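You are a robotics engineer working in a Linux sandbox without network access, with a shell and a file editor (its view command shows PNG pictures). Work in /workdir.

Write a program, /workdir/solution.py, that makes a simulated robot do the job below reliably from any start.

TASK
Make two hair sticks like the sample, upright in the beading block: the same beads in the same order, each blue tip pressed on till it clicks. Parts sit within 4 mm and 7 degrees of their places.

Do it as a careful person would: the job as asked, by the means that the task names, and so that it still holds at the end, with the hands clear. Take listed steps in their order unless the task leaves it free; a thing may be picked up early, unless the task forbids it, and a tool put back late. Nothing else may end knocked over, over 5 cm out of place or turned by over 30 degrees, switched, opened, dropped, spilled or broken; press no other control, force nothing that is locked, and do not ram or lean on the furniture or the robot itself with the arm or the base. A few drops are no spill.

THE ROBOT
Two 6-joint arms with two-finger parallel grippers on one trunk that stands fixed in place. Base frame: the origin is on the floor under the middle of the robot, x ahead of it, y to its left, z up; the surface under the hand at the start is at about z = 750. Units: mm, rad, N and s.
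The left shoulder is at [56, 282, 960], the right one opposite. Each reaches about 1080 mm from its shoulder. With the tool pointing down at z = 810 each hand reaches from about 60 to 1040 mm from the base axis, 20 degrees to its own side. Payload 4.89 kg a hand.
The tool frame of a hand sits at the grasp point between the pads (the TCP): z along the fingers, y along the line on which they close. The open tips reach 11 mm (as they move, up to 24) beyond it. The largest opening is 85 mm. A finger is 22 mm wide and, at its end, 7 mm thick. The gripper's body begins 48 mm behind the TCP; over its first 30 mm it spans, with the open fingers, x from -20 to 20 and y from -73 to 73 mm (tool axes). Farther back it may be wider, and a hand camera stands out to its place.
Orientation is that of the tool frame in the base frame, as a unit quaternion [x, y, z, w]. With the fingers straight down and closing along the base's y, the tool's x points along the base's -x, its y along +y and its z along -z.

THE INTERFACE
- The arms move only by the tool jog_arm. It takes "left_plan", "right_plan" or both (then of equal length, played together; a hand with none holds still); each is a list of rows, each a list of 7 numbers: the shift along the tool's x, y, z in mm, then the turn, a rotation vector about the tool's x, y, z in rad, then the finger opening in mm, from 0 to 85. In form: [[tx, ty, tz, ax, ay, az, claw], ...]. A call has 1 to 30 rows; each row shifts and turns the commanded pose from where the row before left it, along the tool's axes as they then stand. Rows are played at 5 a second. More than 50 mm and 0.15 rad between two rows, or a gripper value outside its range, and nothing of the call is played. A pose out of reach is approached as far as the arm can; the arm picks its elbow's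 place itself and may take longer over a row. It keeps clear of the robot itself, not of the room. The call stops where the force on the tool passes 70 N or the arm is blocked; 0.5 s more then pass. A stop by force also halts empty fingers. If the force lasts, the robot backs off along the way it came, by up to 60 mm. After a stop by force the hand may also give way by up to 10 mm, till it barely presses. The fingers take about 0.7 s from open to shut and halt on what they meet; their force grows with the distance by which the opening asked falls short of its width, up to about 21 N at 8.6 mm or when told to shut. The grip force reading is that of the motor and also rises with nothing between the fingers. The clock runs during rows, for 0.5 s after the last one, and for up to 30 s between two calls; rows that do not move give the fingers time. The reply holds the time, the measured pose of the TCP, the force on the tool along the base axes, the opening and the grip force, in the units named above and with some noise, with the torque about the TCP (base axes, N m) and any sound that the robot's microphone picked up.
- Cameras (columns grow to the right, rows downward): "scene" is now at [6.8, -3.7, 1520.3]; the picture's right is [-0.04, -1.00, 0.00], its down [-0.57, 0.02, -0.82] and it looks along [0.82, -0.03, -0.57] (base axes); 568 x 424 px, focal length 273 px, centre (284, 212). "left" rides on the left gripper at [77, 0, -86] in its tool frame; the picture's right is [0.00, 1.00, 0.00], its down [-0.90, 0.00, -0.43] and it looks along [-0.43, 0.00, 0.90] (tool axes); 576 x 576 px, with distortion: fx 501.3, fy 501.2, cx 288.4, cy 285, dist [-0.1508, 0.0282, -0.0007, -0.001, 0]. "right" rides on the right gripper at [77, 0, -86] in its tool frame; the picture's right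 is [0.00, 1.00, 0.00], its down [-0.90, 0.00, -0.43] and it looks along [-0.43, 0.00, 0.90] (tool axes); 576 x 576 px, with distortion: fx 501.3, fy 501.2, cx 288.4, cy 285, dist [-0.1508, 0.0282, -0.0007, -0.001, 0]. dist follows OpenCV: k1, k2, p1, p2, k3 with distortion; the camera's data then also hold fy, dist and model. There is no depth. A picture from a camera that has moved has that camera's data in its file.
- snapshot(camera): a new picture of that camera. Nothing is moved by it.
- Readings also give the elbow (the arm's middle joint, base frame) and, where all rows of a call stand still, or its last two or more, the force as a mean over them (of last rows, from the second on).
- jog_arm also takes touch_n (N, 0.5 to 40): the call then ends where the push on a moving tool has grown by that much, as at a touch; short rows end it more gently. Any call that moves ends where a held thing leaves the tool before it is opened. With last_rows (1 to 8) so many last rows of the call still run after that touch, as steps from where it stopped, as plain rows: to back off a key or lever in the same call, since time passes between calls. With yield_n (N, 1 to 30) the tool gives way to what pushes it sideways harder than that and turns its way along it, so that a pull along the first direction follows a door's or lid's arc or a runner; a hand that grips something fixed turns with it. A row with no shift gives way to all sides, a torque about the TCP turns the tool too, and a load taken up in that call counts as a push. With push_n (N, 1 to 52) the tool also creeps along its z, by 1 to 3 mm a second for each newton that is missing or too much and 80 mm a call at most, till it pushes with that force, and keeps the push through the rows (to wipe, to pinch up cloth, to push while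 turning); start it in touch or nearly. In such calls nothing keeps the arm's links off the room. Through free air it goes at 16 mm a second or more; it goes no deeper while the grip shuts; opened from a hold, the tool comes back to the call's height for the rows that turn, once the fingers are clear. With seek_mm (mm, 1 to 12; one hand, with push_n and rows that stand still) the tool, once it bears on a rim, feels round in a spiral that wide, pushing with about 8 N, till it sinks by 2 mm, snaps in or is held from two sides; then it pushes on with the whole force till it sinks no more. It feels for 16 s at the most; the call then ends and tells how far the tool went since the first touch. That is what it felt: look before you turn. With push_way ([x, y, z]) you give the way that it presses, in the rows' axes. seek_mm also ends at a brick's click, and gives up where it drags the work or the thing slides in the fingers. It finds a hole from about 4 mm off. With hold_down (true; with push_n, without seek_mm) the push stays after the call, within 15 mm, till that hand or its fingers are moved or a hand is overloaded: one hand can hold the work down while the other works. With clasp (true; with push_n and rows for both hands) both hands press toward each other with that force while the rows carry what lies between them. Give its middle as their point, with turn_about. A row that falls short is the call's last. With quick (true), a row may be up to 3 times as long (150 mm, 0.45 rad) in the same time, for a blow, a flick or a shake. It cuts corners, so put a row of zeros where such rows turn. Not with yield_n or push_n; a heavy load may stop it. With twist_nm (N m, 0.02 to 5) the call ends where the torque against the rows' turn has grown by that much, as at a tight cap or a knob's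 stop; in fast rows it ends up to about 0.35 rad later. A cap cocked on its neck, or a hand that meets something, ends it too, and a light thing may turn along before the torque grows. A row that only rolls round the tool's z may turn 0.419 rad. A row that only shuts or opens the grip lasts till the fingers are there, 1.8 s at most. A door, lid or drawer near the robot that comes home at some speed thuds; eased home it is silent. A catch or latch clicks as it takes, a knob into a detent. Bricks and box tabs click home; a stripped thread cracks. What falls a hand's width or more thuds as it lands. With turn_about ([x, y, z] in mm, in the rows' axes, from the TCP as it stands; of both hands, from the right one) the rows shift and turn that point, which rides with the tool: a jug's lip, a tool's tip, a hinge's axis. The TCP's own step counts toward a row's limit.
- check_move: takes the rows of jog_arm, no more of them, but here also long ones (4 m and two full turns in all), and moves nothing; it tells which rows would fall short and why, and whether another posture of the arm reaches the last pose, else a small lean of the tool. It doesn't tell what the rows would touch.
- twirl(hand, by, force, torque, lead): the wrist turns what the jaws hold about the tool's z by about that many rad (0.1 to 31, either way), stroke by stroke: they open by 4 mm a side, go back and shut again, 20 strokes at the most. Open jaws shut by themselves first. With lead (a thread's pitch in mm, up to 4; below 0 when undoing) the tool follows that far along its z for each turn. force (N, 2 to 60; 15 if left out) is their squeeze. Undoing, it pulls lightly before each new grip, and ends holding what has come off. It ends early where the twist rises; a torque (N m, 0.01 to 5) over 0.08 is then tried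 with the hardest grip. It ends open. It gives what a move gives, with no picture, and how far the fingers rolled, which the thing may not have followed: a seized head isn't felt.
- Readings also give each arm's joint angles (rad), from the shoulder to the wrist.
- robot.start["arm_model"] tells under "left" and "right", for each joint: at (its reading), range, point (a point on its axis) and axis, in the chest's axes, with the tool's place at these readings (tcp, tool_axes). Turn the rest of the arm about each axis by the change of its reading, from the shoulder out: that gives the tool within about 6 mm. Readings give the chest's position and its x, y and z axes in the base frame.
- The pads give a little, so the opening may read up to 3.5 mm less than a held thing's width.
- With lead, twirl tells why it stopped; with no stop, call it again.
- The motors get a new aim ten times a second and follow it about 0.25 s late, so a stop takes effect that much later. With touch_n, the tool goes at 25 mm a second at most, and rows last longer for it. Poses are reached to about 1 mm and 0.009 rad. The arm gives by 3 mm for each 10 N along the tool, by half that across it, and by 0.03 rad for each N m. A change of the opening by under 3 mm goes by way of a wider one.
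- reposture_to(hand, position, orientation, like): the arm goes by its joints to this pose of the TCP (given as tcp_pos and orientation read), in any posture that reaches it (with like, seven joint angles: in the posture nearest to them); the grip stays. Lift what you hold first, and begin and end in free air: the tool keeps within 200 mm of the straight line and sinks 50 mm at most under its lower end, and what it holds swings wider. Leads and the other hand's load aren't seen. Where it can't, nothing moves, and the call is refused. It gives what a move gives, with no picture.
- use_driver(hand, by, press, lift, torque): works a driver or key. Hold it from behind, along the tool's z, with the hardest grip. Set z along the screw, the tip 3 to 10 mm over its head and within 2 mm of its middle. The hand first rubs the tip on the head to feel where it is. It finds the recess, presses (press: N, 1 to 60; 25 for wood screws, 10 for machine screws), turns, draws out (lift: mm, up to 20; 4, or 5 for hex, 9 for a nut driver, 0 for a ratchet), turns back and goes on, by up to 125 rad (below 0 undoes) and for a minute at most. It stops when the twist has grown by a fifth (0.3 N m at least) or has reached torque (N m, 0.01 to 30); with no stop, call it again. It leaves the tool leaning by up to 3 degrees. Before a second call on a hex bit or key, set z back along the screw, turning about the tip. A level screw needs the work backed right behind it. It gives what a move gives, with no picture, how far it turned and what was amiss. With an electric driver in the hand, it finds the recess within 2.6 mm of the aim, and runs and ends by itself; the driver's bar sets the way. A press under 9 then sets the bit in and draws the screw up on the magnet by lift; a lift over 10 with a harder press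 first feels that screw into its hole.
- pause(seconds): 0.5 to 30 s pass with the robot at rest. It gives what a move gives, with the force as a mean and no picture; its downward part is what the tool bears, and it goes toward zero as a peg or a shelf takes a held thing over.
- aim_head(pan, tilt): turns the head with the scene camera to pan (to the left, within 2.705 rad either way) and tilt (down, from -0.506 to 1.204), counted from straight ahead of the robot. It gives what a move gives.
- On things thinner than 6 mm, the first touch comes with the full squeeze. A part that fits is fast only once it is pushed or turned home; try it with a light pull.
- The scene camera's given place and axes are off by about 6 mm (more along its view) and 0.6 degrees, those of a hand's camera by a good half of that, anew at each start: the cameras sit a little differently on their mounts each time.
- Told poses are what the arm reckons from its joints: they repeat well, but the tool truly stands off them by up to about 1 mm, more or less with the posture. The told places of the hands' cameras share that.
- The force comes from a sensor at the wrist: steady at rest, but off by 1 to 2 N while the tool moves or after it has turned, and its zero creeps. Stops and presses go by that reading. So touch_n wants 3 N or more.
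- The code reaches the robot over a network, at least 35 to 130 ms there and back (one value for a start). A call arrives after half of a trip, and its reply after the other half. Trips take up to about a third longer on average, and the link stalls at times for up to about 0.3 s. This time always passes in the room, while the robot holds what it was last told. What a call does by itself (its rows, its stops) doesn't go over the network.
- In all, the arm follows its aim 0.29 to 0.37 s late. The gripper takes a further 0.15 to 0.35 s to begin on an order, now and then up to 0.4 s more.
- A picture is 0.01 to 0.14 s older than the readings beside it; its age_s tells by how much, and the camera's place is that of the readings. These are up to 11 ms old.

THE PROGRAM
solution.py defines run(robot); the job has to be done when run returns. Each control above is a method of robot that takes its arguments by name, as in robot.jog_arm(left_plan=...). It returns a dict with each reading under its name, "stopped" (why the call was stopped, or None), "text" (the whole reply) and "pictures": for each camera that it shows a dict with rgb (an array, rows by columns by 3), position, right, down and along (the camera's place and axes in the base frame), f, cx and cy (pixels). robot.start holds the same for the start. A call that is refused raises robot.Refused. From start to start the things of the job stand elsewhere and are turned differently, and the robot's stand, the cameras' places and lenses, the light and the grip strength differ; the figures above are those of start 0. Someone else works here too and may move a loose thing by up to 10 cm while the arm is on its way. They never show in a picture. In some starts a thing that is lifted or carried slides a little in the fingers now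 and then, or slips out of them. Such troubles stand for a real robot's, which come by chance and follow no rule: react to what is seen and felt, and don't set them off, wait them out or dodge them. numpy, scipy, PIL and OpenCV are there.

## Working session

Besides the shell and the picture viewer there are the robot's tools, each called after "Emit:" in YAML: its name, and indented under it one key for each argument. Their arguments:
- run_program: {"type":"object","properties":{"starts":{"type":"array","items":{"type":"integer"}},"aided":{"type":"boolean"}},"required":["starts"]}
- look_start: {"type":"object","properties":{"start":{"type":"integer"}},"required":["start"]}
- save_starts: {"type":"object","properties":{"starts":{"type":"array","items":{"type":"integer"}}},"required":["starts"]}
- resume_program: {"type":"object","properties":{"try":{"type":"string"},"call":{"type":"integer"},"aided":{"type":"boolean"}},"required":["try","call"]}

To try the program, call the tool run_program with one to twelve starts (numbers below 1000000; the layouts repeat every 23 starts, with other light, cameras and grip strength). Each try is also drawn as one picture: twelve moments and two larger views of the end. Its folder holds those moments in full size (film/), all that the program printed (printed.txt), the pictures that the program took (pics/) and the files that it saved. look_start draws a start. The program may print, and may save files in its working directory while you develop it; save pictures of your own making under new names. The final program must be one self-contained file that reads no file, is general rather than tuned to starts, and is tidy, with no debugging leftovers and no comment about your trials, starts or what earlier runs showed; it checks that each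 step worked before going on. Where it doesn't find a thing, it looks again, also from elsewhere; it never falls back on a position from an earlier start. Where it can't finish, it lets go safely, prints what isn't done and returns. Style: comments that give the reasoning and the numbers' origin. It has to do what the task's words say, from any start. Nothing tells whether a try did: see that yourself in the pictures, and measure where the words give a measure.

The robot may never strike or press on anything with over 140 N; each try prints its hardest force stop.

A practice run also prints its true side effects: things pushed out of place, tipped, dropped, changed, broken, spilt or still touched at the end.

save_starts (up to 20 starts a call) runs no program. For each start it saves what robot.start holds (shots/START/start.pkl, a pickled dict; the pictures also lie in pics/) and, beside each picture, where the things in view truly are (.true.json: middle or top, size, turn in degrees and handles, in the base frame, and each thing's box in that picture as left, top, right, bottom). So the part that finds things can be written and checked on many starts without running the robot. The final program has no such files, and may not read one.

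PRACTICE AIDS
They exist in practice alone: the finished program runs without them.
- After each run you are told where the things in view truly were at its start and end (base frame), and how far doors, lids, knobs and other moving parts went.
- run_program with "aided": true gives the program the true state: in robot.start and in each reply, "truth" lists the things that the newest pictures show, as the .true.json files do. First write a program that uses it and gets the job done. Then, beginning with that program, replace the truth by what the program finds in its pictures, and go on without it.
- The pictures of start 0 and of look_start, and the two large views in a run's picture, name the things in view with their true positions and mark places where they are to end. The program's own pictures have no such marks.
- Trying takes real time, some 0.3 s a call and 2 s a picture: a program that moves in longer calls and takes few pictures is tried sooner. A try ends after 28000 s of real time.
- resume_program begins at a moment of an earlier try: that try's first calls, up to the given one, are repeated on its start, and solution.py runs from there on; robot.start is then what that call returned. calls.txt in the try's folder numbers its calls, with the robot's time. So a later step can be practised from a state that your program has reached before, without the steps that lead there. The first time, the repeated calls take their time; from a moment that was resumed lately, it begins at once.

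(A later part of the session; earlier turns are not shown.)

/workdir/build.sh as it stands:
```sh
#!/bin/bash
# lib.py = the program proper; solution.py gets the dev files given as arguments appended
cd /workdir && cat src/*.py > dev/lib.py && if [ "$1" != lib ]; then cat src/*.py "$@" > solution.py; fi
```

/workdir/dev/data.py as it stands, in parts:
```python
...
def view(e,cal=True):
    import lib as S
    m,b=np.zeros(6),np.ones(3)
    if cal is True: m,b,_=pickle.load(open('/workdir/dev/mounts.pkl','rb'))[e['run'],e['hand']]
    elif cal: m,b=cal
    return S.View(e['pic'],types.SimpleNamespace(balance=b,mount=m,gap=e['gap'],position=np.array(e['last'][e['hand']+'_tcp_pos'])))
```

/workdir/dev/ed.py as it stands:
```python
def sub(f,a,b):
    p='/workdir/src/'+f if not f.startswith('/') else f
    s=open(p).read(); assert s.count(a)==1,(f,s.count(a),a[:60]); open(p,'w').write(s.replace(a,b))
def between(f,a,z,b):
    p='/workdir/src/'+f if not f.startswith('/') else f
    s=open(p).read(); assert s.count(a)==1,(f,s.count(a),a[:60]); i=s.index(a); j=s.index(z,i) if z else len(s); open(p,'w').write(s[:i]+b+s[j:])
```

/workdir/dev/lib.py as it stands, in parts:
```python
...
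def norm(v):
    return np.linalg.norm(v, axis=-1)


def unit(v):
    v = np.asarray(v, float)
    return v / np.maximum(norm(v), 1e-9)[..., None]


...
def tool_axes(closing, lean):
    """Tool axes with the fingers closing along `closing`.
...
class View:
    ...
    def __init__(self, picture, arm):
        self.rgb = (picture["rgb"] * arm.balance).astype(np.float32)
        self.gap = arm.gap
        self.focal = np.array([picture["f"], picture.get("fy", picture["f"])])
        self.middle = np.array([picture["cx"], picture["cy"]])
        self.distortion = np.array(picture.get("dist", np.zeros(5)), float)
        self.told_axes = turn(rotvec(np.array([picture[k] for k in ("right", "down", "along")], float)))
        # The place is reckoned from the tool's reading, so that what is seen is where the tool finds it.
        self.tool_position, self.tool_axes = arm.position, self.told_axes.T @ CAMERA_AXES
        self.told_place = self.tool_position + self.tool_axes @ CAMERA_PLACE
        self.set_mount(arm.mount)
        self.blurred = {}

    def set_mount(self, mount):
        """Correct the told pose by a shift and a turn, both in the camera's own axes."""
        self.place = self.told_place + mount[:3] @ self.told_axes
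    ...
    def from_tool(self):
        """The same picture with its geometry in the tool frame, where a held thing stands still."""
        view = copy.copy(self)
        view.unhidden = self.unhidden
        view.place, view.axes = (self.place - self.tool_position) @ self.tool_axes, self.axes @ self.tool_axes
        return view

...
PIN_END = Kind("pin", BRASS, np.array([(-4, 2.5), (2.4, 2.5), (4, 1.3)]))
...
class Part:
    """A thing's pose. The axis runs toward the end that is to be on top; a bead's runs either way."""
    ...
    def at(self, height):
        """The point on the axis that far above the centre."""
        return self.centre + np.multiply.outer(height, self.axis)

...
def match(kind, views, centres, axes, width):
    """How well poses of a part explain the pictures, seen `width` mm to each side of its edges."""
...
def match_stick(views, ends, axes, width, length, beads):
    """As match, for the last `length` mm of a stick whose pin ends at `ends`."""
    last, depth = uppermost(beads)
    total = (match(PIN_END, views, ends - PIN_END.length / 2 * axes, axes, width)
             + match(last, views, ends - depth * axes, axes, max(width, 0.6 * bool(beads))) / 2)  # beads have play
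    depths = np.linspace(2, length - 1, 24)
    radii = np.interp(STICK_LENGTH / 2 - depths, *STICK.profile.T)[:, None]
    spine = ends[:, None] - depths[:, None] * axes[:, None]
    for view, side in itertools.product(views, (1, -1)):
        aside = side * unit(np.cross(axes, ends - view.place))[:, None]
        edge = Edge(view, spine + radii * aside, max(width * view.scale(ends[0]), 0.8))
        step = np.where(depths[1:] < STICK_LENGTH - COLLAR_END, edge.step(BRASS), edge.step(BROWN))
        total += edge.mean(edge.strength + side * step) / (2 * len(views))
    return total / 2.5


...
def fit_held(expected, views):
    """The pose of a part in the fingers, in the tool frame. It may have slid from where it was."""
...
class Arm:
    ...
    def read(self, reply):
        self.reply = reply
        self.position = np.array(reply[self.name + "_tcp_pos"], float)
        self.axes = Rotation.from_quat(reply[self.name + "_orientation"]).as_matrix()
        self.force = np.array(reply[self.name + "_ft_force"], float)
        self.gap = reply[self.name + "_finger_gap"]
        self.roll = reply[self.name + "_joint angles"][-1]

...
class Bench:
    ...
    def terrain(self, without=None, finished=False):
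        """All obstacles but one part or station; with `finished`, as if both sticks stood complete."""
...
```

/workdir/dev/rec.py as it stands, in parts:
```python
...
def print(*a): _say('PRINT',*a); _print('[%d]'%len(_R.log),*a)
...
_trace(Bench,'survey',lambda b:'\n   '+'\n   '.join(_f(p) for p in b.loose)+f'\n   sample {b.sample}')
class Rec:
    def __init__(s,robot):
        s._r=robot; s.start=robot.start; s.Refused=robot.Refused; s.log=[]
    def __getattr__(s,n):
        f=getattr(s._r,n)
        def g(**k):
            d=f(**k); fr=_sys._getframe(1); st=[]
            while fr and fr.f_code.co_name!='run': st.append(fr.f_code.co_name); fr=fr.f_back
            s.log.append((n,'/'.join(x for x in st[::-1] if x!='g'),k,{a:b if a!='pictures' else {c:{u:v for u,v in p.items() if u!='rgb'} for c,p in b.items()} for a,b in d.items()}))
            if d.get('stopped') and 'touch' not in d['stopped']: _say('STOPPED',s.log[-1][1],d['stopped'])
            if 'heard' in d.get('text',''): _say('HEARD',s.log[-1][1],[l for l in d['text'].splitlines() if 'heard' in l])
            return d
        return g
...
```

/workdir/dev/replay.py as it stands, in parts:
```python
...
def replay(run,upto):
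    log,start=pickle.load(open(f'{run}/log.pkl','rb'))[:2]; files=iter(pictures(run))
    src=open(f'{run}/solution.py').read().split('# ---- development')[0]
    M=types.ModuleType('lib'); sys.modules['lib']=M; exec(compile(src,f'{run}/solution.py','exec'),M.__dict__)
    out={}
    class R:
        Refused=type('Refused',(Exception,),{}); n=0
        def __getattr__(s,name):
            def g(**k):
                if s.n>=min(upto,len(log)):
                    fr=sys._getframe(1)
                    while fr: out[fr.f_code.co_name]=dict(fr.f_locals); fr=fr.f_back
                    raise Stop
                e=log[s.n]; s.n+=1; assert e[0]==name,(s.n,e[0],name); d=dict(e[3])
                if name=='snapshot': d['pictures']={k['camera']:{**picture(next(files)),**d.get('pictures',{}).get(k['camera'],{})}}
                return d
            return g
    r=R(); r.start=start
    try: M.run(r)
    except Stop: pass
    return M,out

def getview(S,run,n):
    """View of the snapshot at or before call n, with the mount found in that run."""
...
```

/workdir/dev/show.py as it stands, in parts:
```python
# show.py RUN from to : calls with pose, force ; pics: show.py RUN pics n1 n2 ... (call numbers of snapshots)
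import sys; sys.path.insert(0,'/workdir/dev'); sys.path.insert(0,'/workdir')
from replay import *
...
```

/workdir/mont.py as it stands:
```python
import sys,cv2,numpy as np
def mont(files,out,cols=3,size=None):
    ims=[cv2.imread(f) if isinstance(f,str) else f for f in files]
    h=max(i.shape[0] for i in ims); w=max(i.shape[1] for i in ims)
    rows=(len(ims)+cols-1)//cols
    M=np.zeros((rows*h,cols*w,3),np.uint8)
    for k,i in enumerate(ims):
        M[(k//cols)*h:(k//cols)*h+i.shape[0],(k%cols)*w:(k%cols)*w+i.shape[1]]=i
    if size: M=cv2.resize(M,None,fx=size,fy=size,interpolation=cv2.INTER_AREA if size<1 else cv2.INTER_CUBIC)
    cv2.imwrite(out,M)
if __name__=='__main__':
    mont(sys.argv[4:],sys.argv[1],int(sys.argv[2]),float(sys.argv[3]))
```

```bash
cd /workdir && grep -v '^   ' runs/012_start9/trace.txt | sed 's/ guess.*//; s/  */ /g' | awk -F'[][]' '$2<225 || $2>272' | cut -c1-200 | head -120
```

```text
[15] solve_mount ([ 0.95 4.87 -1.44 0. -0. -0. ]; [[826.29 60.12 810.87]
 [826.01 140.12 810.87]]; 0.14) 0.1s
[29] solve_mount ([ 4.03 -3.45 -2.2 0. 0. 0. ]; [[825.36 59.42 809. ]
 [825.47 139.42 809. ]]; 0.20) 0.1s
[86] survey None 
[93] fit_upright_tip blue tip c=[882.93 250.74 938.36] a=[0. 0. 1.] cl=2.73 cr=0.77 0.6s
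[93] read_stick (blue tip c=[882.93 250.74 938.36] a=[0. 0. 1.] cl=2.73 cr=0.77; (red bead; white bead; green bead; yellow bead)) 0.6s
[93] PRINT The sample, from the collar up: red bead, white bead, green bead, yellow bead
[100] ALIKE white bead c=[974.95 -17.42 760.92] a=[0.44 0.73 0.52] cl=1.91 cr=0.71 ERR=[71.9 27.6 -2.1] tilt 59/0 -> (white bead c=[982.77 -19.21 751.88] a=[-0.55 -0.62 0.56] cl=1.22 cr=-0.66 ERR=[ 79
[108] ALIKE red bead c=[1037.1 281.06 760.05] a=[ 0.6 -0.65 0.47] cl=1.24 cr=0.50 ERR=[150.1 120.1 -4.9] tilt 62/0 -> (red bead c=[1131.86 258.91 765.54] a=[-0.71 -0.7 0.09] cl=0.68 cr=0.05 ERR=[244.9
[115] ALIKE white bead c=[ 941.57 -135.81 760.54] a=[-0.34 0.73 0.59] cl=2.94 cr=1.26 ERR=[ 38.6 -90.8 -2.5] tilt 54/0 -> (white bead c=[ 941.02 -132.78 754.75] a=[ 0.38 -0.83 0.41] cl=1.87 cr=1.11 ER
[121] ALIKE yellow bead c=[1083.37 -137.94 757.91] a=[-0.33 -0.31 0.89] cl=2.17 cr=0.37 -> (yellow bead c=[1081.57 -132.94 746.3 ] a=[ 0.7 -0.5 0.51] cl=2.00 cr=-0.00)
[128] ALIKE blue tip c=[ 834.93 -181.24 757.49] a=[ 0.09 0.75 -0.66] cl=1.77 cr=0.25 -> ()
[134] ALIKE blue tip c=[ 801.05 -360.78 759. ] a=[-0.2 -0.43 -0.88] cl=1.66 cr=0.31 -> (blue tip c=[ 815.79 -383.14 750.06] a=[ 0.65 -0.63 -0.42] cl=1.34 cr=0.07; blue tip c=[ 830.13 -382.07 747.9 ] a
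[140] ALIKE blue tip c=[ 841.3 -368.57 759.41] a=[ 0.32 -0. -0.95] cl=2.44 cr=0.26 -> (blue tip c=[ 818.59 -383.27 750.31] a=[-0.68 -0.29 -0.67] cl=1.38 cr=0.15; blue tip c=[ 799.43 -365.27 752.82] a=
[140] plan_grasp None 4.9s
[148] examine red bead c=[887.56 161.44 765. ] a=[0. 0. 1.] cl=2.07 cr=0.96 ERR=[0.6 0.4 0. ] tilt 0/0
[148] plan_grasp None 4.3s
[148] PRINT Trying again: there is no room to grip the red bead at [888. 161. 765.].
[148] plan_grasp left p=[854.54 -11.6 784.73] z=[ 0.51 0.51 -0.69] y=[ 0.69 -0.72 -0.02] open=27.0 final=True held=[-7.7 -0. 21.67] [ 0.73 -0. -0.68] 3.2s
[154] examine stick c=[695.62 100.61 774.63] a=[ 0. -1. -0.] cl=1.87 cr=0.51 ERR=[0.6 0.6 0.6] tilt 90/90
[154] plan_grasp left p=[695.76 67.31 787.45] z=[-0. 0.72 -0.69] y=[ 1. 0. -0.] open=25.6 final=True held=[13.91 -0. 32.86] [-0.7 0. -0.72] 1.7s
[160] pick gap=13.1 held=[14.14 -0. 32.41]
[164] sight_mouth [826.35 59.66 810. ] 0.1s
[164] fit_held stick c=[16. -0.23 45.92] a=[-0.66 0.01 -0.75] cl=1.79 cr=0.57 ERR=[ 4.1 -6.1 -10.1] tilt 3/0 0.6s
[167] fit_held stick c=[15.97 -0.16 45.76] a=[-0.66 0.01 -0.75] cl=1.90 cr=0.56 ERR=[ 3.7 -5.7 -10.4] tilt 1/2 0.6s
[167] line_up ([826.35 59.66 810. ]; 47.00) 2.4s
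[168] lower 10.11 F=[-0.1 0.2 0.1] stopped=None 0.0s
[169] STOPPED insist/add/put_in_place/slide_in/lower/line/play stopped in row 3 (left hand): the force on the tool changed by as much as was asked; the commanded pose now lies on the row's line, as fa
[169] lower 11.02 F=[ 0.3 -0.5 0.2] stopped=stopped in row 3 (left hand): the force on the tool changed by as much as was asked; the commanded pose now lies on the row's line, as far along as the tool
[169] slide_in False 0.0s
[170] PRINT Trying again: the stick did not go in place.
[174] sight_mouth [826.31 59.8 810. ] 0.1s
[174] fit_held stick c=[15.66 -0.14 45.54] a=[-0.67 0.01 -0.74] cl=2.11 cr=0.54 ERR=[ 4.3 -6.2 -10.3] tilt 1/3 0.6s
[177] fit_held stick c=[15.23 -0.11 45.79] a=[-0.67 0.01 -0.74] cl=1.84 cr=0.57 ERR=[ 4.1 -6.3 -10.3] tilt 0/2 0.7s
[177] line_up ([826.31 59.8 810. ]; 47.00) 2.3s
[178] lower 8.94 F=[-0.2 -0.3 -0.6] stopped=None 0.0s
[179] STOPPED insist/add/put_in_place/slide_in/lower/line/play stopped in row 4 (left hand): the force on the tool changed by as much as was asked; the commanded pose now lies on the row's line, as fa
[179] lower 10.34 F=[ 0.8 -0.5 1.4] stopped=stopped in row 4 (left hand): the force on the tool changed by as much as was asked; the commanded pose now lies on the row's line, as far along as the tool
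[179] slide_in False 0.0s
[180] PRINT Trying again: the stick did not go in place.
[181] fit_held stick c=[15.24 -0.1 45.69] a=[-0.68 0.01 -0.73] cl=2.11 cr=0.56 ERR=[ 4.1 -6.9 -9.9] tilt 1/2 0.7s
[187] set_down None 1.9s
[193] examine stick c=[680.89 205.04 764.42] a=[-0.94 -0.35 0.03] cl=1.19 cr=0.66 ERR=[0.9 0. 0.4] tilt 88/88
[193] plan_grasp left p=[653.89 194.92 785.31] z=[ 0.63 0.23 -0.74] y=[ 0.35 -0.94 0. ] open=25.6 final=True held=[ 7.45 0. 34.81] [-0.72 -0. -0.69] 1.7s
[199] pick gap=13.1 held=[ 8.08 0. 34.99]
[204] sight_mouth [826.17 59.81 810. ] 0.1s
[204] fit_held stick c=[ 8.48 0.21 36. ] a=[-0.71 -0.01 -0.7 ] cl=1.50 cr=0.72 ERR=[ 0.7 -0.3 -0.2] tilt 1/0 0.5s
[207] fit_held stick c=[ 8.58 0.22 36.05] a=[-0.71 -0.01 -0.7 ] cl=1.50 cr=0.70 ERR=[ 0.9 -0.5 -0.5] tilt 1/1 0.7s
[207] line_up ([826.17 59.81 810. ]; 47.00) 2.1s
[208] lower 8.48 F=[-0.3 0. -0.1] stopped=None 0.0s
[209] lower 42.38 F=[ 0.1 0.5 -0.3] stopped=None 0.0s
[209] slide_in True 0.0s
[218] fit_pin (pin c=[825.66 60.7 931.27] a=[-0. 0.01 1. ] cl=1.78 cr=0.00; collar c=[826.27 60.26 868.71] a=[-0. 0.01 1. ] cl=1.64 cr=0.73) 1.0s
[218] has_arrived True 2.1s
[224] examine stick c=[742.23 100.42 777.8 ] a=[ 0.01 -1. -0.07] cl=1.45 cr=0.47 ERR=[0.2 0.4 3.8] tilt 94/90
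[224] plan_grasp left p=[740.68 68.09 790.12] z=[ 0.1 0.67 -0.74] y=[0.99 0. 0.13] open=25.6 final=True held=[15.71 -0. 30.87] [-0.79 -0. -0.62] 1.4s
[224] PRINT Trying again: the left arm has no free way to [736. 68. 826.].
[278] examine stick c=[742.58 101.05 774.36] a=[ 0. -1. 0.] cl=1.87 cr=0.56 ERR=[0.6 1.1 0.4] tilt 90/90
[278] plan_grasp left p=[740.67 68.74 790.04] z=[ 0.1 0.62 -0.78] y=[0.99 0. 0.13] open=25.6 final=True held=[15.72 -0. 32.36] [-0.79 -0. -0.62] 1.5s
[284] examine red bead c=[753.09 383.01 757. ] a=[0. 0. 1.] cl=2.31 cr=0.79 ERR=[0.1 1. 0. ] tilt 0/0
[284] plan_grasp left p=[758.93 382.89 778.19] z=[-0.56 0.01 -0.83] y=[0.02 1. 0. ] open=32.0 final=True held=[-7. -0. 20.84] [ 0.56 0. -0.83] 8.0s
[290] pick gap=18.4 held=[-7.18 0. 21.46]
[295] fit_pin (pin c=[824.63 61.29 931.01] a=[-0.01 0.01 1. ] cl=1.97 cr=0.00; collar c=[825.27 60.82 868.6 ] a=[-0.01 0.01 1. ] cl=2.14 cr=0.40) 0.6s
[295] sight_mouth [824.59 61.34 935.01] 0.6s
[295] fit_held red bead c=[-8.01 0.07 22.5 ] a=[ 0.58 -0.08 -0.81] cl=3.34 cr=0.78 ERR=[ 0.4 1.2 -1.5] tilt 5/0 0.2s
[298] fit_held red bead c=[-7.9 0.17 22.4 ] a=[ 0.59 -0.02 -0.81] cl=3.45 cr=0.76 ERR=[ 0.7 1.3 -1.6] tilt 3/5 0.3s
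[298] line_up ([824.59 61.34 935.01]; 62.00) 1.9s
[299] lower 8.64 F=[-0.4 -0.7 0.3] stopped=None 0.0s
[300] lower 56.84 F=[-0.1 0. -0.3] stopped=None 0.0s
[300] slide_in True 0.0s
[308] fit_pin (pin c=[826.53 59.51 931.44] a=[ 0.01 -0. 1. ] cl=2.31 cr=0.00; red bead c=[826.06 59.64 883.81] a=[ 0.01 -0. 1. ] cl=2.33 cr=0.31 ERR=[2.1 0.6 0.8] tilt 0/0) 1.3s
[308] has_arrived True 2.2s
[314] examine white bead c=[707. 284.7 763. ] a=[0. 0. 1.] cl=2.96 cr=0.69 ERR=[1. 0.7 0. ] tilt 0/0
[314] plan_grasp left p=[712.7 288.91 784.57] z=[-0.5 -0.37 -0.79] y=[-0.59 0.8 0. ] open=36.0 final=True held=[-7.7 -0. 21.35] [ 0.62 0. -0.79] 4.5s
[320] pick gap=22.1 held=[-7.87 0. 21.88]
[324] fit_pin (pin c=[825.9 61.03 930.95] a=[0. 0.01 1. ] cl=2.32 cr=0.00; red bead c=[825.85 60.78 883.23] a=[0. 0.01 1. ] cl=2.86 cr=0.78 ERR=[0.9 0.8 0.2] tilt 1/0) 0.9s
[324] sight_mouth [825.9 61.07 934.95] 0.9s
[324] fit_held white bead c=[-6.94 0.07 20.9 ] a=[ 0.63 -0. -0.78] cl=2.27 cr=-0.43 ERR=[0.3 1.4 1.5] tilt 1/2 0.3s
[327] fit_held white bead c=[-6.64 0.13 20.33] a=[ 0.63 0. -0.78] cl=2.70 cr=-0.22 ERR=[0.9 1.2 1.7] tilt 1/2 0.3s
[327] line_up ([825.9 61.07 934.95]; 48.00) 2.6s
[328] lower 9.36 F=[-1. -0.1 0.2] stopped=None 0.0s
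[329] lower 42.36 F=[ 0.2 -0.1 -0.5] stopped=None 0.0s
[329] slide_in True 0.0s
[337] fit_pin (pin c=[826.23 60.49 932.09] a=[0. 0.01 1. ] cl=2.12 cr=0.00; white bead c=[825.97 59.99 896.43] a=[0. 0.01 1. ] cl=2.89 cr=0.19 ERR=[ 1. -0. 1.4] tilt 0/0) 1.4s
[337] has_arrived False 2.4s
[337] PRINT Trying again: the white bead is not seen in its place.
[343] fit_pin (pin c=[825.83 60.3 932.19] a=[0. 0. 1.] cl=1.98 cr=0.00; white bead c=[825.75 59.85 896.52] a=[0. 0. 1.] cl=2.84 cr=0.31 ERR=[ 0.8 -0.2 1.5] tilt 0/0) 1.2s
[343] has_arrived True 2.3s
[350] examine green bead c=[ 755.12 -163.34 757.5 ] a=[0. 0. 1.] cl=2.08 cr=0.84 ERR=[ 0.1 -0.3 0.5] tilt 0/0
[350] plan_grasp right p=[ 750.65 -157.28 776.88] z=[ 0.37 -0.5 -0.79] y=[-0.8 -0.59 0. ] open=30.0 final=True held=[-6. -0. 19.91] [ 0.62 0. -0.79] 2.1s
[356] pick gap=17.6 held=[-6.1 -0. 19.72]
[360] fit_pin (pin c=[824.94 59.38 929.67] a=[-0.01 -0. 1. ] cl=2.25 cr=0.00; white bead c=[825.48 59.33 894.22] a=[-0.01 -0. 1. ] cl=2.26 cr=0.14 ERR=[ 0.5 -0.7 -0.8] tilt 0/0) 0.9s
[360] sight_mouth [824.91 59.37 933.67] 0.9s
[360] fit_held green bead c=[-7.04 0.18 20.87] a=[ 0.62 -0.01 -0.79] cl=2.43 cr=0.76 ERR=[ 0.2 0.3 -1.6] tilt 1/0 0.3s
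[363] fit_held green bead c=[-7.15 0.14 21.04] a=[ 0.63 0.02 -0.78] cl=3.19 cr=0.78 ERR=[ 0.3 -0.4 -1.4] tilt 1/0 0.4s
[363] line_up ([824.91 59.37 933.67]; 38.00) 2.5s
[364] lower 9.13 F=[-0.2 0.4 -0.6] stopped=None 0.0s
[365] lower 33.73 F=[ 0.5 0.1 -0.4] stopped=None 0.0s
[365] slide_in True 0.0s
[374] fit_pin (pin c=[827.09 60.73 931.77] a=[0.01 0.01 1. ] cl=2.30 cr=0.00; green bead c=[827.12 60.54 908.44] a=[0.01 0.01 1. ] cl=3.20 cr=0.54 ERR=[2.1 0.5 1.4] tilt 1/0) 1.1s
[374] has_arrived True 2.5s
[382] examine yellow bead c=[860.09 -4.22 764. ] a=[0. 0. 1.] cl=2.68 cr=0.87 ERR=[ 0.1 -0.2 0. ] tilt 0/0
[382] plan_grasp right p=[858.99 -11.53 784.84] z=[ 0.09 0.61 -0.79] y=[ 0.99 -0.15 0. ] open=27.0 final=True held=[-7. -0. 20.97] [ 0.62 0. -0.79] 4.1s
[388] pick gap=14.7 held=[-6.83 -0. 20.29]
[392] fit_pin (pin c=[825.41 59.75 929.44] a=[-0. -0. 1.] cl=1.72 cr=0.00; green bead c=[825.36 59.91 905.88] a=[-0. -0. 1.] cl=2.68 cr=0.75 ERR=[ 0.4 -0.1 -1.1] tilt 0/0) 0.9s
[392] sight_mouth [825.39 59.74 933.44] 0.9s
[392] fit_held yellow bead c=[-7.35 -0.05 21.24] a=[ 0.62 0. -0.78] cl=2.96 cr=0.89 ERR=[-0.3 -0.4 -0.6] tilt 1/1 0.3s
[395] fit_held yellow bead c=[-7.54 -0.18 21.58] a=[ 0.62 -0.02 -0.78] cl=2.77 cr=0.72 ERR=[-0.1 0.1 -1.9] tilt 2/1 0.3s
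[395] line_up ([825.39 59.74 933.44]; 23.00) 2.6s
[396] lower 9.79 F=[ 0.1 -0.3 -0.1] stopped=None 0.0s
[397] lower 18.90 F=[0.4 0.5 0.1] stopped=None 0.0s
[397] slide_in True 0.0s
[406] fit_pin (pin c=[825.5 60.28 931.98] a=[-0. 0. 1.] cl=2.29 cr=0.00; yellow bead c=[826.12 60.54 922.2 ] a=[-0. 0. 1.] cl=2.88 cr=0.73 ERR=[1.1 0.5 1.2] tilt 0/0) 1.4s
[406] has_arrived True 2.8s
[413] examine blue tip c=[700.05 -89.38 767.5 ] a=[0. 0. 1.] cl=1.87 cr=0.85 ERR=[ 0.1 -0.4 0.5] tilt 0/0
[413] plan_grasp right p=[698.7 -92.47 785.59] z=[ 0.18 0.4 -0.9 ] y=[ 0.92 -0.4 0. ] open=26.0 final=True held=[-4.9 0. 17.74] [ 0.44 0. -0.9 ] 2.8s
[419] pick gap=13.1 held=[-5.09 -0. 17.33]
[423] fit_pin (pin c=[826. 60.5 929.82] a=[0. 0.01 1. ] cl=1.41 cr=0.00; yellow bead c=[825.69 60. 920.04] a=[0. 0.01 1. ] cl=3.14 cr=0.88 ERR=[-0.3 -0. -1. ] tilt 0/0) 1.0s
[423] sight_mouth [826.01 60.53 933.82] 1.0s
```

```bash
cd /workdir && cat > dev/tr.sh <<'EOF'
#!/bin/bash
# tr.sh RUN from to [grep]
grep '^\[' /workdir/runs/$1/trace.txt | sed 's/ guess.*//; s/  */ /g; s/ [0-9.]*s$//; s/\(\.[0-9]\)[0-9]\( [-0-9. ]*\] a=\)/\1\2/; s/ (left hand).*//; s/ (right hand).*//; s/insist\///' | awk -F'[][]' -v a=$2 -v b=$3 '$2>=a && $2<=b' | grep -E "${4:-.}" | cut -c1-${W:-190}
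EOF
chmod +x dev/tr.sh; dev/tr.sh 012_start9 423 460; python3 dev/show.py 012_start9 426 440 | cut -c1-170; python3 dev/show.py 012_start9 167 170 | cut -c1-420; echo; dev/tr.sh 012_start0 190 226 'held|lower|fit_pin|mouth|HEARD'; dev/tr.sh 012_start0 320 450 'fit_pin|HEARD|STOP|lower|arrived'
```

```text
[423] fit_pin (pin c=[826. 60.5 929.82] a=[0. 0.01 1. ] cl=1.41 cr=0.00; yellow bead c=[825.6 60. 920.04] a=[0. 0.01 1. ] cl=3.14 cr=0.88 ERR=[-0.3 -0. -1. ] tilt 0/0)
[423] sight_mouth [826.01 60.53 933.82]
[423] fit_held blue tip c=[-5.3 -0.09 17.15] a=[ 0.43 -0.01 -0.9 ] cl=2.25 cr=0.43 ERR=[ 0.4 0.1 -1.3] tilt 0/0
[426] fit_held blue tip c=[-5.5 -0.15 17.34] a=[ 0.44 -0. -0.9 ] cl=2.10 cr=0.38 ERR=[ 0.2 0.4 -1. ] tilt 0/0
[426] line_up ([826.01 60.53 933.82]; 11.00)
[427] lower -0.55 F=[-0.2 0.2 -0.4] stopped=None
[435] HEARD add/put_in_place/press_home/line/play ['heard: snap']
[439] press_home True
[448] fit_upright_tip blue tip c=[829.5 62.3 937.1 ] a=[0. 0. 1.] cl=2.71 cr=0.79 ERR=[2.5 1.4 1.1] tilt 0/0
[448] has_arrived True
[454] fit_upright_tip blue tip c=[829.0 62.31 937.18] a=[0. 0. 1.] cl=2.71 cr=0.81 ERR=[2. 1.3 1.2] tilt 0/0
[454] read_stick (blue tip c=[829.0 62.31 937.18] a=[0. 0. 1.] cl=2.71 cr=0.81 ERR=[2. 1.3 1.2] tilt 0/0; (red bead; white bead; green bead; yellow bead))
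[455] PRINT Not done: the left hair stick: the left arm has no free way to [736. 69. 826.].
[455] PRINT calls 455 cpu 292 03:31 03:57
426 snap right
427 957 lower/line r 2 [825.4, 57.9, 961.9] F [-0.2, 0.2, -0.4] gap 13.1  
428 958 press_home/line r 2 [825.3, 57.7, 961.1] F [-0.3, -0.1, -0.2] gap 13.1  
429 959 press_home/line r 2 [825.2, 57.6, 959.3] F [-0.2, 0.2, 2.2] gap 13.1  
430 960 press_home/line r 2 [825.9, 57.7, 958.7] F [-0.6, 0.0, 3.4] gap 13.1  
431 962 press_home/line r 2 [825.7, 58.2, 958.2] F [-0.5, 0.0, 4.9] gap 13.1  
432 963 press_home/line r 2 [826.0, 58.1, 957.5] F [-0.5, 0.1, 5.4] gap 13.1  
433 964 press_home/line r 2 [826.3, 58.0, 957.0] F [-0.9, -0.3, 7.1] gap 13.1  
434 965 press_home/line r 2 [826.5, 57.9, 956.8] F [-0.5, 0.0, 7.9] gap 13.1  
435 966 press_home/line r 2 [826.2, 58.5, 954.4] F [-0.9, -0.4, 6.4] gap 13.1  ['heard: snap']
436 967 press_home/line r 2 [826.4, 58.5, 953.0] F [-0.6, -0.2, 7.9] gap 13.1  
437 968 press_home/line r 2 [826.7, 58.3, 952.8] F [0.0, -0.3, 8.9] gap 13.1  
438 969 press_home/line r 2 [826.4, 58.9, 952.6] F [-0.4, 0.1, 10.8] gap 13.1  
439 970 press_home/line r 1 [827.1, 59.6, 952.8] F [-0.6, -0.5, 1.7] gap 13.1  
440 972 set_claw/settle r 2 [826.9, 59.4, 952.0] F [-0.2, -0.2, -0.8] gap 25.3  
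167 snap left
168 392 lower/line l 13 [818.8, 76.9, 929.2] F [-0.1, 0.2, 0.1] gap 13.1  
169 393 lower/line l 11 [818.6, 77.0, 928.3] F [0.3, -0.5, 0.2] gap 13.1 stopped in row 3 (left hand): the force on the tool changed by as much as was asked; the commanded pose now lies on the row's line, as far along as the tool got ["stopped in row 3 (left hand): the force on the tool changed by as much as was asked; the commanded pose now lies on the row's line, as far along as the tool got"]
170 395 put_in_place/line l 3 [818.0, 76.8, 953.1] F [-0.3, 0.5, -1.6] gap 13.1  

[191] fit_pin (pin c=[825.4 9.78 930.03] a=[0. 0. 1.] cl=1.75 cr=0.00; collar c=[826.02 9.43 867.22] a=[0. 0. 1.] cl=1.17 cr=0.48)
[197] plan_grasp right p=[694.93 18.68 787.94] z=[-0.01 0.72 -0.69] y=[ 1. 0.01 -0. ] open=25.6 final=True held=[11.67 -0. 32.85] [-0.7 -0. -0.72]
[204] pick gap=13.1 held=[11.63 -0. 33.2 ]
[208] sight_mouth [824.36 89.18 810. ]
[208] fit_held stick c=[20.8 1.03 38.48] a=[-0.86 -0.01 -0.5 ] cl=0.82 cr=0.88 ERR=[ -5.2 3.2 -10.1] tilt 16/7
[211] fit_held stick c=[16.5 0.41 31. ] a=[-0.95 -0. -0.32] cl=1.25 cr=0.91 ERR=[-6.8 3.1 -3.2] tilt 12/22
[214] fit_held stick c=[16.3 0.16 31.09] a=[-0.95 0. -0.32] cl=1.35 cr=0.76 ERR=[-5.9 2.5 -5.1] tilt 0/34
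[215] lower 9.17 F=[0.2 0. 0.2] stopped=None
[216] lower 42.37 F=[-0.2 0.1 0. ] stopped=None
[226] fit_pin (pin c=[825.3 89.98 931.67] a=[0. 0. 1.] cl=0.28 cr=0.00; collar c=[826.02 90.5 867.87] a=[0. 0. 1.] cl=0.99 cr=-0.04)
[328] fit_pin (pin c=[825.0 10.09 930.37] a=[-0. 0. 1.] cl=1.84 cr=0.00; collar c=[825.1 10.02 867.84] a=[-0. 0. 1.] cl=2.00 cr=0.37)
[332] lower 8.42 F=[0.5 0.2 0.4] stopped=None
[333] lower 56.02 F=[-0.5 -0.3 -0.3] stopped=None
[342] fit_pin (pin c=[824.8 8.32 930.86] a=[-0. -0.01 1. ] cl=2.13 cr=0.00; red bead c=[825.6 8.6 882.96] a=[-0. -0.01 1. ] cl=2.33 cr=0.30 ERR=[ 1.6 -0.4 -0. ] tilt 1/1)
[342] has_arrived False
[348] fit_pin (pin c=[825. 9.2 930.95] a=[-0. -0. 1.] cl=1.98 cr=0.00; red bead c=[825.41 9.26 883.06] a=[-0. -0. 1.] cl=2.71 cr=0.30 ERR=[1.4 0.3 0.1] tilt 0/1)
[348] has_arrived False
[364] fit_pin (pin c=[823.5 8.94 930.18] a=[-0.01 -0.01 1. ] cl=1.49 cr=0.00; collar c=[822.57 10.58 866.6 ] a=[-0.01 -0.01 1. ] cl=0.91 cr=-0.05)
[368] lower 8.55 F=[0.3 0.5 0.6] stopped=None
[369] STOPPED add/put_in_place/slide_in/lower/line/play stopped in row 17
[369] lower 46.95 F=[-0.4 -0.3 0.4] stopped=stopped in row 17
[378] fit_pin (pin c=[825.9 10.2 931.21] a=[0. 0. 1.] cl=1.77 cr=0.00; red bead c=[826.11 9.9 883.52] a=[0. 0. 1.] cl=2.38 cr=0.44 ERR=[ 0.1 -0.1 0.5] tilt 0/0)
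[378] has_arrived True
[395] fit_pin (pin c=[824.8 10.3 930.82] a=[-0. 0.01 1. ] cl=1.55 cr=0.00; red bead c=[825.4 10.96 883.4 ] a=[-0. 0.01 1. ] cl=1.33 cr=0.65 ERR=[-0.5 1. 0.4] tilt 0/0)
[399] lower 8.72 F=[-1.3 0.3 -0.3] stopped=None
[400] STOPPED add/put_in_place/slide_in/lower/line/play stopped in row 10
[400] lower 29.22 F=[0.1 0.1 1. ] stopped=stopped in row 10
[408] fit_pin (pin c=[825.7 10.04 930.24] a=[0. 0. 1.] cl=1.52 cr=0.00; white bead c=[825.73 10.43 895.4 ] a=[0. 0. 1.] cl=0.73 cr=-0.56 ERR=[ 0.7 1.4 -13.6] tilt 0/0)
[408] has_arrived False
[414] fit_pin (pin c=[825.1 10.04 930.59] a=[-0. 0. 1.] cl=1.41 cr=0.00; white bead c=[825.32 10.75 895.34] a=[-0. 0. 1.] cl=1.06 cr=-0.97 ERR=[ 0.3 1.8 -13.7] tilt 0/0)
[414] has_arrived False
[431] fit_pin (pin c=[825.3 9.93 930.43] a=[0. 0. 1.] cl=1.83 cr=0.00; red bead c=[825.5 8.75 882.9 ] a=[0. 0. 1.] cl=0.83 cr=0.00 ERR=[ 0.5 -1.2 -0.1] tilt 0/0)
[441] lower 8.30 F=[ 0. 0.3 -1.2] stopped=None
[442] STOPPED add/put_in_place/slide_in/lower/line/play stopped in row 7
[442] lower 18.90 F=[-0.6 -0.7 1.2] stopped=stopped in row 7
[450] fit_pin (pin c=[824.9 8.56 930.69] a=[-0. -0.01 1. ] cl=1.28 cr=0.00; white bead c=[825.24 9.69 895.53] a=[-0. -0.01 1. ] cl=1.13 cr=-1.04 ERR=[ 2.2 1.7 -13.5] tilt 1/1)
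[450] has_arrived False
```

```bash
cd /workdir && python3 dev/show.py 012_start0 198 218 | cut -c1-150 | grep -v snap; dev/tr.sh 012_start0 150 198 'held|lower|exam|HEARD'; python3 dev/show.py 012_start0 pics 0.66 177 200 206 208 211 214 342 328
```

```text
198 452 pick/travel r 30 [695.9, 24.2, 842.0] F [2.1, 3.6, -0.1] gap 25.6  
199 454 pick/travel r 10 [695.5, 18.9, 824.5] F [3.3, 2.9, 0.1] gap 25.6  
201 457 pick/line r 8 [694.8, 18.9, 793.0] F [0.1, 0.2, 0.4] gap 25.6  
202 459 pick/line r 5 [694.8, 19.0, 788.2] F [0.0, -0.2, 0.2] gap 25.6  
203 461 set_claw/settle r 2 [694.8, 19.1, 788.3] F [-0.2, -0.1, 0.0] gap 13.1  
204 462 pick/line r 4 [694.6, 19.3, 824.1] F [-0.2, -0.7, -0.6] gap 13.1  
205 470 line_up/travel r 29 [801.5, 65.7, 940.1] F [-3.4, -1.8, 0.4] gap 13.1  
207 471 line_up/travel r 4 [820.2, 122.7, 940.0] F [-3.6, -2.1, 0.3] gap 13.1  
209 473 line_up/line r 3 [803.0, 95.6, 942.9] F [-3.7, -1.7, 0.4] gap 13.1  
210 475 line_up/line r 3 [802.7, 95.9, 934.8] F [0.1, -0.1, -0.1] gap 13.1  
212 477 line_up/line r 2 [801.0, 96.0, 931.0] F [-0.8, -0.6, 0.5] gap 13.1  
213 478 line_up/line r 3 [801.0, 95.9, 923.3] F [0.2, -0.2, -0.3] gap 13.1  
215 482 lower/line r 13 [801.2, 97.2, 910.7] F [0.2, 0.0, 0.2] gap 13.1  
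216 485 lower/line r 12 [801.3, 97.4, 877.5] F [-0.2, 0.1, 0.0] gap 13.1  
217 487 set_claw/settle r 2 [801.3, 97.4, 877.4] F [-0.2, -0.1, 0.2] gap 25.3  
218 489 put_in_place/line r 6 [801.3, 97.4, 933.0] F [-0.4, 0.5, -0.4] gap 25.3  
[154] pick gap=14.4 held=[-6.39 0. 20.2 ]
[155] fit_held yellow bead c=[-6.8 -0.05 20.66] a=[ 0.21 0. -0.98] cl=2.47 cr=0.47 ERR=[-0.3 0.6 -0.6] tilt 2/0
[160] plan_grasp left p=[788.29 149.47 787.96] z=[-0.04 -0.45 -0.89] y=[-0.94 0.32 -0.12] open=26.0 final=True held=[-5.44 0. 19.03] [ 0.62 0. -0.78]
[160] plan_grasp right p=[894.85 -87. 786.14] z=[ 0.43 -0.09 -0.9 ] y=[-0.27 -0.96 -0.04] open=27.0 final=True held=[-7. -0. 20.97] [ 0.46 0. -0.89]
[166] examine stick c=[741.7 50.64 772.86] a=[ 0.01 -1. 0. ] cl=1.54 cr=0.38 ERR=[-0.3 0.6 -1.1] tilt 90/90
[166] plan_grasp right p=[739.2 23.22 793.54] z=[ 0.1 0.62 -0.78] y=[0.99 0.01 0.13] open=25.6 final=True held=[ 8.76 -0. 33.31] [-0.79 0. -0.62]
[173] pick gap=13.6 held=[ 8.44 -0. 33.67]
[177] fit_held stick c=[ 8.1 0.04 33.48] a=[-0.79 -0.01 -0.61] cl=1.46 cr=0.00 ERR=[ 0.9 -1.1 0.5] tilt 1/1
[180] fit_held stick c=[ 8.2 0.02 33.46] a=[-0.79 -0.01 -0.61] cl=1.36 cr=0.00 ERR=[ 0.9 -0.3 -0.6] tilt 1/1
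[181] lower 8.41 F=[ 0.2 -0.2 -0.4] stopped=None
[182] lower 42.29 F=[0.1 0.7 0.7] stopped=None
[197] examine stick c=[694.7 50.41 773.51] a=[ 0.01 -1. -0. ] cl=1.67 cr=0.36 ERR=[ 0.7 0.4 -0.5] tilt 90/90
[197] plan_grasp right p=[694.93 18.68 787.94] z=[-0.01 0.72 -0.69] y=[ 1. 0.01 -0. ] open=25.6 final=True held=[11.67 -0. 32.85] [-0.7 -0. -0.72]
```

View /tmp/m.png

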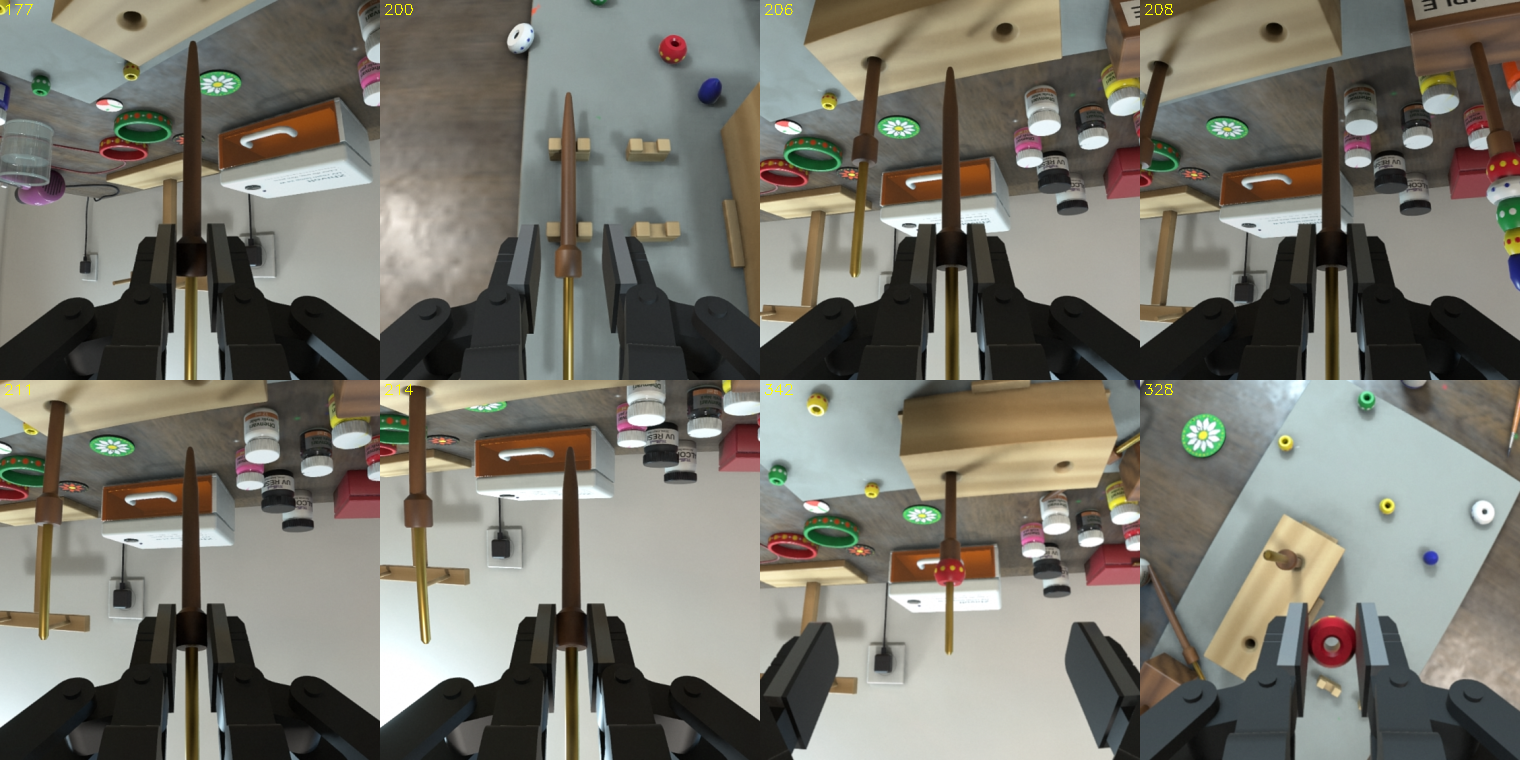

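```bash
cd /workdir/dev && python3 - <<'EOF'
from ed import *
sub('c_view.py',"        self.blurred = {}\n\n    def set_mount","        self.blurred = {}\n        self.of_held_part = False\n\n    def set_mount")
sub('c_view.py',"        view.unhidden = self.unhidden\n","        view.unhidden, view.of_held_part = self.unhidden, True\n")
between('e_parts.py',"    total = (match(PIN_END, views, ends","    depths = np.linspace(2",'''    total = match(last, views, ends - depth * axes, axes, max(width, 0.6 * bool(beads)))  # beads have some play
    if not views[0].of_held_part:  # a held stick's pin runs out of the picture
        total = total / 2 + match(PIN_END, views, ends - PIN_END.length / 2 * axes, axes, width)
''')
EOF
cd .. && ./build.sh lib && cat > dev/t_held.py <<'EOF'
import sys; sys.path.insert(0,'/workdir/dev'); sys.path.insert(0,'/workdir')
from replay import *
import lib as S
N={'red bead':'barrel bead','white bead':'disc bead','green bead':'round bead','yellow bead':'small bead','blue tip':'pointed tip','stick':'hair stick'}
K={k.name:k for k in S.BEADS+[S.TIP,S.STICK]}
arr=lambda s:np.array(s.split(),float)
for run in sorted(sum([glob.glob('/workdir/runs/'+a) for a in sys.argv[2:]],[])):
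    for l in open(run+'/trace.txt'):
        if m:=re.search(r'plan_grasp .*held=(?:.* a=|\[[^\]]*\] )\[([^\]]*)\]',l): axis=S.unit(arr(m[1]))
        if m:=re.search(r'pick .*held=\[([^\]]*)\]',l): c=arr(m[1])
        if (m:=re.match(r'\[(\d+)\] fit_held (.*) c=',l)) and re.search(sys.argv[1],m[2]):
            v=getview(S,run,int(m[1])); p=S.fit_held(S.Part(K[m[2]],c,axis),[v]); w=v.tool_position+v.tool_axes@p.centre
            t=min([y for y in v.truth if y['name']==N[m[2]]] or [dict(centre=w*0,tilt=-1)],key=lambda y:S.norm(w-y['centre']))
            ex=''
            if p.kind is S.STICK: ex=[round(float(S.match(k,[v.from_tool()],p.at(h)[None],p.axis[None],.4)[0]),2) for k,h in((S.POINT,-81.5),(S.COLLAR,17.5))]
            print(run[-11:],m[1],m[2],'moved',p.centre-c,'err',w-t['centre'],'tilt %.1f/%d'%(np.degrees(np.arccos((v.tool_axes@p.axis)[2])),t['tilt']),'cl %.2f'%p.clarity,ex)
EOF
python3 dev/t_held.py stick '011_start9' '012*'
cat > /tmp/a.py <<'EOF'
import sys; sys.path.insert(0,'/workdir/dev')
from replay import *
S,fr=replay('/workdir/runs/012_start9',148)
b=fr['run']['bench']
for a in b.arms: a.robot=None; a.reply=None
pickle.dump(b,open('/tmp/b.pkl','wb'))
h=b.terrain().heights[450:850,650:1200]
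im=cv2.applyColorMap(np.clip((h-748)*2.5,0,255).astype(np.uint8),cv2.COLORMAP_TURBO)[::-1,::-1]
cv2.imwrite('/tmp/m.png',cv2.resize(im,None,fx=1.6,fy=1.6))
EOF
python3 /tmp/a.py 2>&1 | tail -3
```

```text
/011_start9 119 stick moved [-0.18 -0.05  0.87] err [ 1.51 -1.47  0.3 ] tilt 4.3/3 cl 1.84 [3.13, 1.52]
/011_start9 122 stick moved [ 0.21 -0.02  0.38] err [ 1.13 -1.26 -0.56] tilt 2.8/2 cl 1.76 [2.51, 1.62]
/011_start9 125 stick moved [ 0.24 -0.    0.37] err [ 1.44 -0.92 -0.18] tilt 2.8/2 cl 1.85 [3.06, 1.59]
/011_start9 147 stick moved [ 0.65 -0.09  1.  ] err [-0.   -0.35 -1.43] tilt 1.0/1 cl 1.76 [2.97, 1.23]
/011_start9 148 stick moved [ 0.71 -0.09  0.93] err [ 0.01 -0.26 -1.43] tilt 1.1/0 cl 1.71 [2.91, 1.19]
/011_start9 170 stick moved [-0.03 -0.34  0.08] err [ 0.8  -0.14 -0.81] tilt 0.6/0 cl 1.69 [2.88, 1.12]
/011_start9 171 stick moved [-0.01 -0.34  0.1 ] err [ 0.81 -0.14 -0.84] tilt 0.6/0 cl 1.72 [2.93, 1.13]
/011_start9 193 stick moved [-0.13  0.07  0.23] err [ 0.5  -0.18 -0.87] tilt 0.5/0 cl 1.73 [2.87, 1.22]
/011_start9 194 stick moved [0.13 0.08 0.11] err [ 0.54  0.09 -0.96] tilt 0.8/0 cl 1.77 [2.93, 1.24]
/011_start9 216 stick moved [ 0.38 -0.18  0.45] err [ 0.13  0.55 -1.  ] tilt 0.9/0 cl 1.75 [2.9, 1.25]
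/012_start0 177 stick moved [-0.21  0.02 -0.27] err [ 0.82 -1.05  0.53] tilt 0.5/1 cl 1.66 [2.57, 1.37]
/012_start0 180 stick moved [-0.18  0.01 -0.27] err [ 0.81 -0.25 -0.59] tilt 0.5/1 cl 1.55 [2.24, 1.31]
/012_start0 208 stick moved [-1.01 -0.24  1.09] err [-1.42  0.53 -0.03] tilt 7.5/7 cl 1.26 [1.69, 1.44]
/012_start0 211 stick moved [-1.08 -0.16  1.17] err [-1.38  0.74  0.32] tilt 23.0/22 cl 1.44 [2.09, 1.39]
/012_start0 214 stick moved [-0.24 -0.21  0.25] err [-2.39  0.97 -1.17] tilt 26.8/34 cl 1.10 [0.3, 1.53]
/012_start9 164 stick moved [0.95 0.02 1.01] err [ 0.99  1.24 -0.41] tilt 1.9/0 cl 1.84 [2.78, 1.58]
/012_start9 167 stick moved [0.87 0.02 1.11] err [ 0.75  1.09 -0.63] tilt 0.4/2 cl 1.71 [2.08, 1.64]
/012_start9 174 stick moved [1.11 0.03 0.71] err [ 1.25  1.05 -0.68] tilt 1.4/3 cl 1.99 [3.04, 1.71]
/012_start9 177 stick moved [1.02 0.04 0.82] err [ 0.81  1.29 -0.92] tilt 0.3/2 cl 1.70 [1.98, 1.64]
/012_start9 181 stick moved [1.19 0.04 0.6 ] err [ 0.6   0.95 -0.58] tilt 0.7/2 cl 1.96 [2.97, 1.72]
/012_start9 204 stick moved [0.4  0.21 1.01] err [ 0.72 -0.34 -0.16] tilt 0.7/0 cl 1.73 [2.66, 1.51]
/012_start9 207 stick moved [0.9  0.23 0.57] err [ 0.87  0.11 -0.41] tilt 1.2/1 cl 1.72 [2.37, 1.63]
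    e=log[s.n]; s.n+=1; assert e[0]==name,(s.n,e[0],name); d=dict(e[3])
                               ^^^^^^^^^^
AssertionError: (96, 'snapshot', 'jog_arm')
```

```bash
cd /workdir/dev && python3 - <<'EOF'
from ed import *
R='/workdir/dev/replay.py'
sub(R,".read().split('# ---- development')[0]",".read().replace('except BaseException:','except Exception:'); os.chdir('/tmp')")
sub(R,"while fr: out[fr.f_code.co_name]=dict(fr.f_locals); fr=fr.f_back","while fr: out.setdefault(fr.f_code.co_name,dict(fr.f_locals)); fr=fr.f_back")
R='/workdir/dev/rec.py'
sub(R,"class Rec:",'''_pg=plan_grasp; _dumps=[]
def plan_grasp(arms,terrain,part,station,st):
    g=_pg(arms,terrain,part,station,st)
    if (g is None or not g.final) and len(_dumps)<8:
        _dumps.append(1); np.savez_compressed('plan%d.npz'%len(_R.log),h=terrain.heights,sh=st.heights,kind=part.kind.name,c=part.centre,a=part.axis,hole=station.hole,built=[k.name for k in station.built])
    return g
class Rec:''')
EOF
python3 /tmp/a.py 2>&1 | tail -3
```

```text
[93] The sample, from the collar up: red bead, white bead, green bead, yellow bead
[148] Trying again: there is no room to grip the red bead at [888. 161. 765.].
[148] calls 148 cpu 114 04:16 04:18
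```

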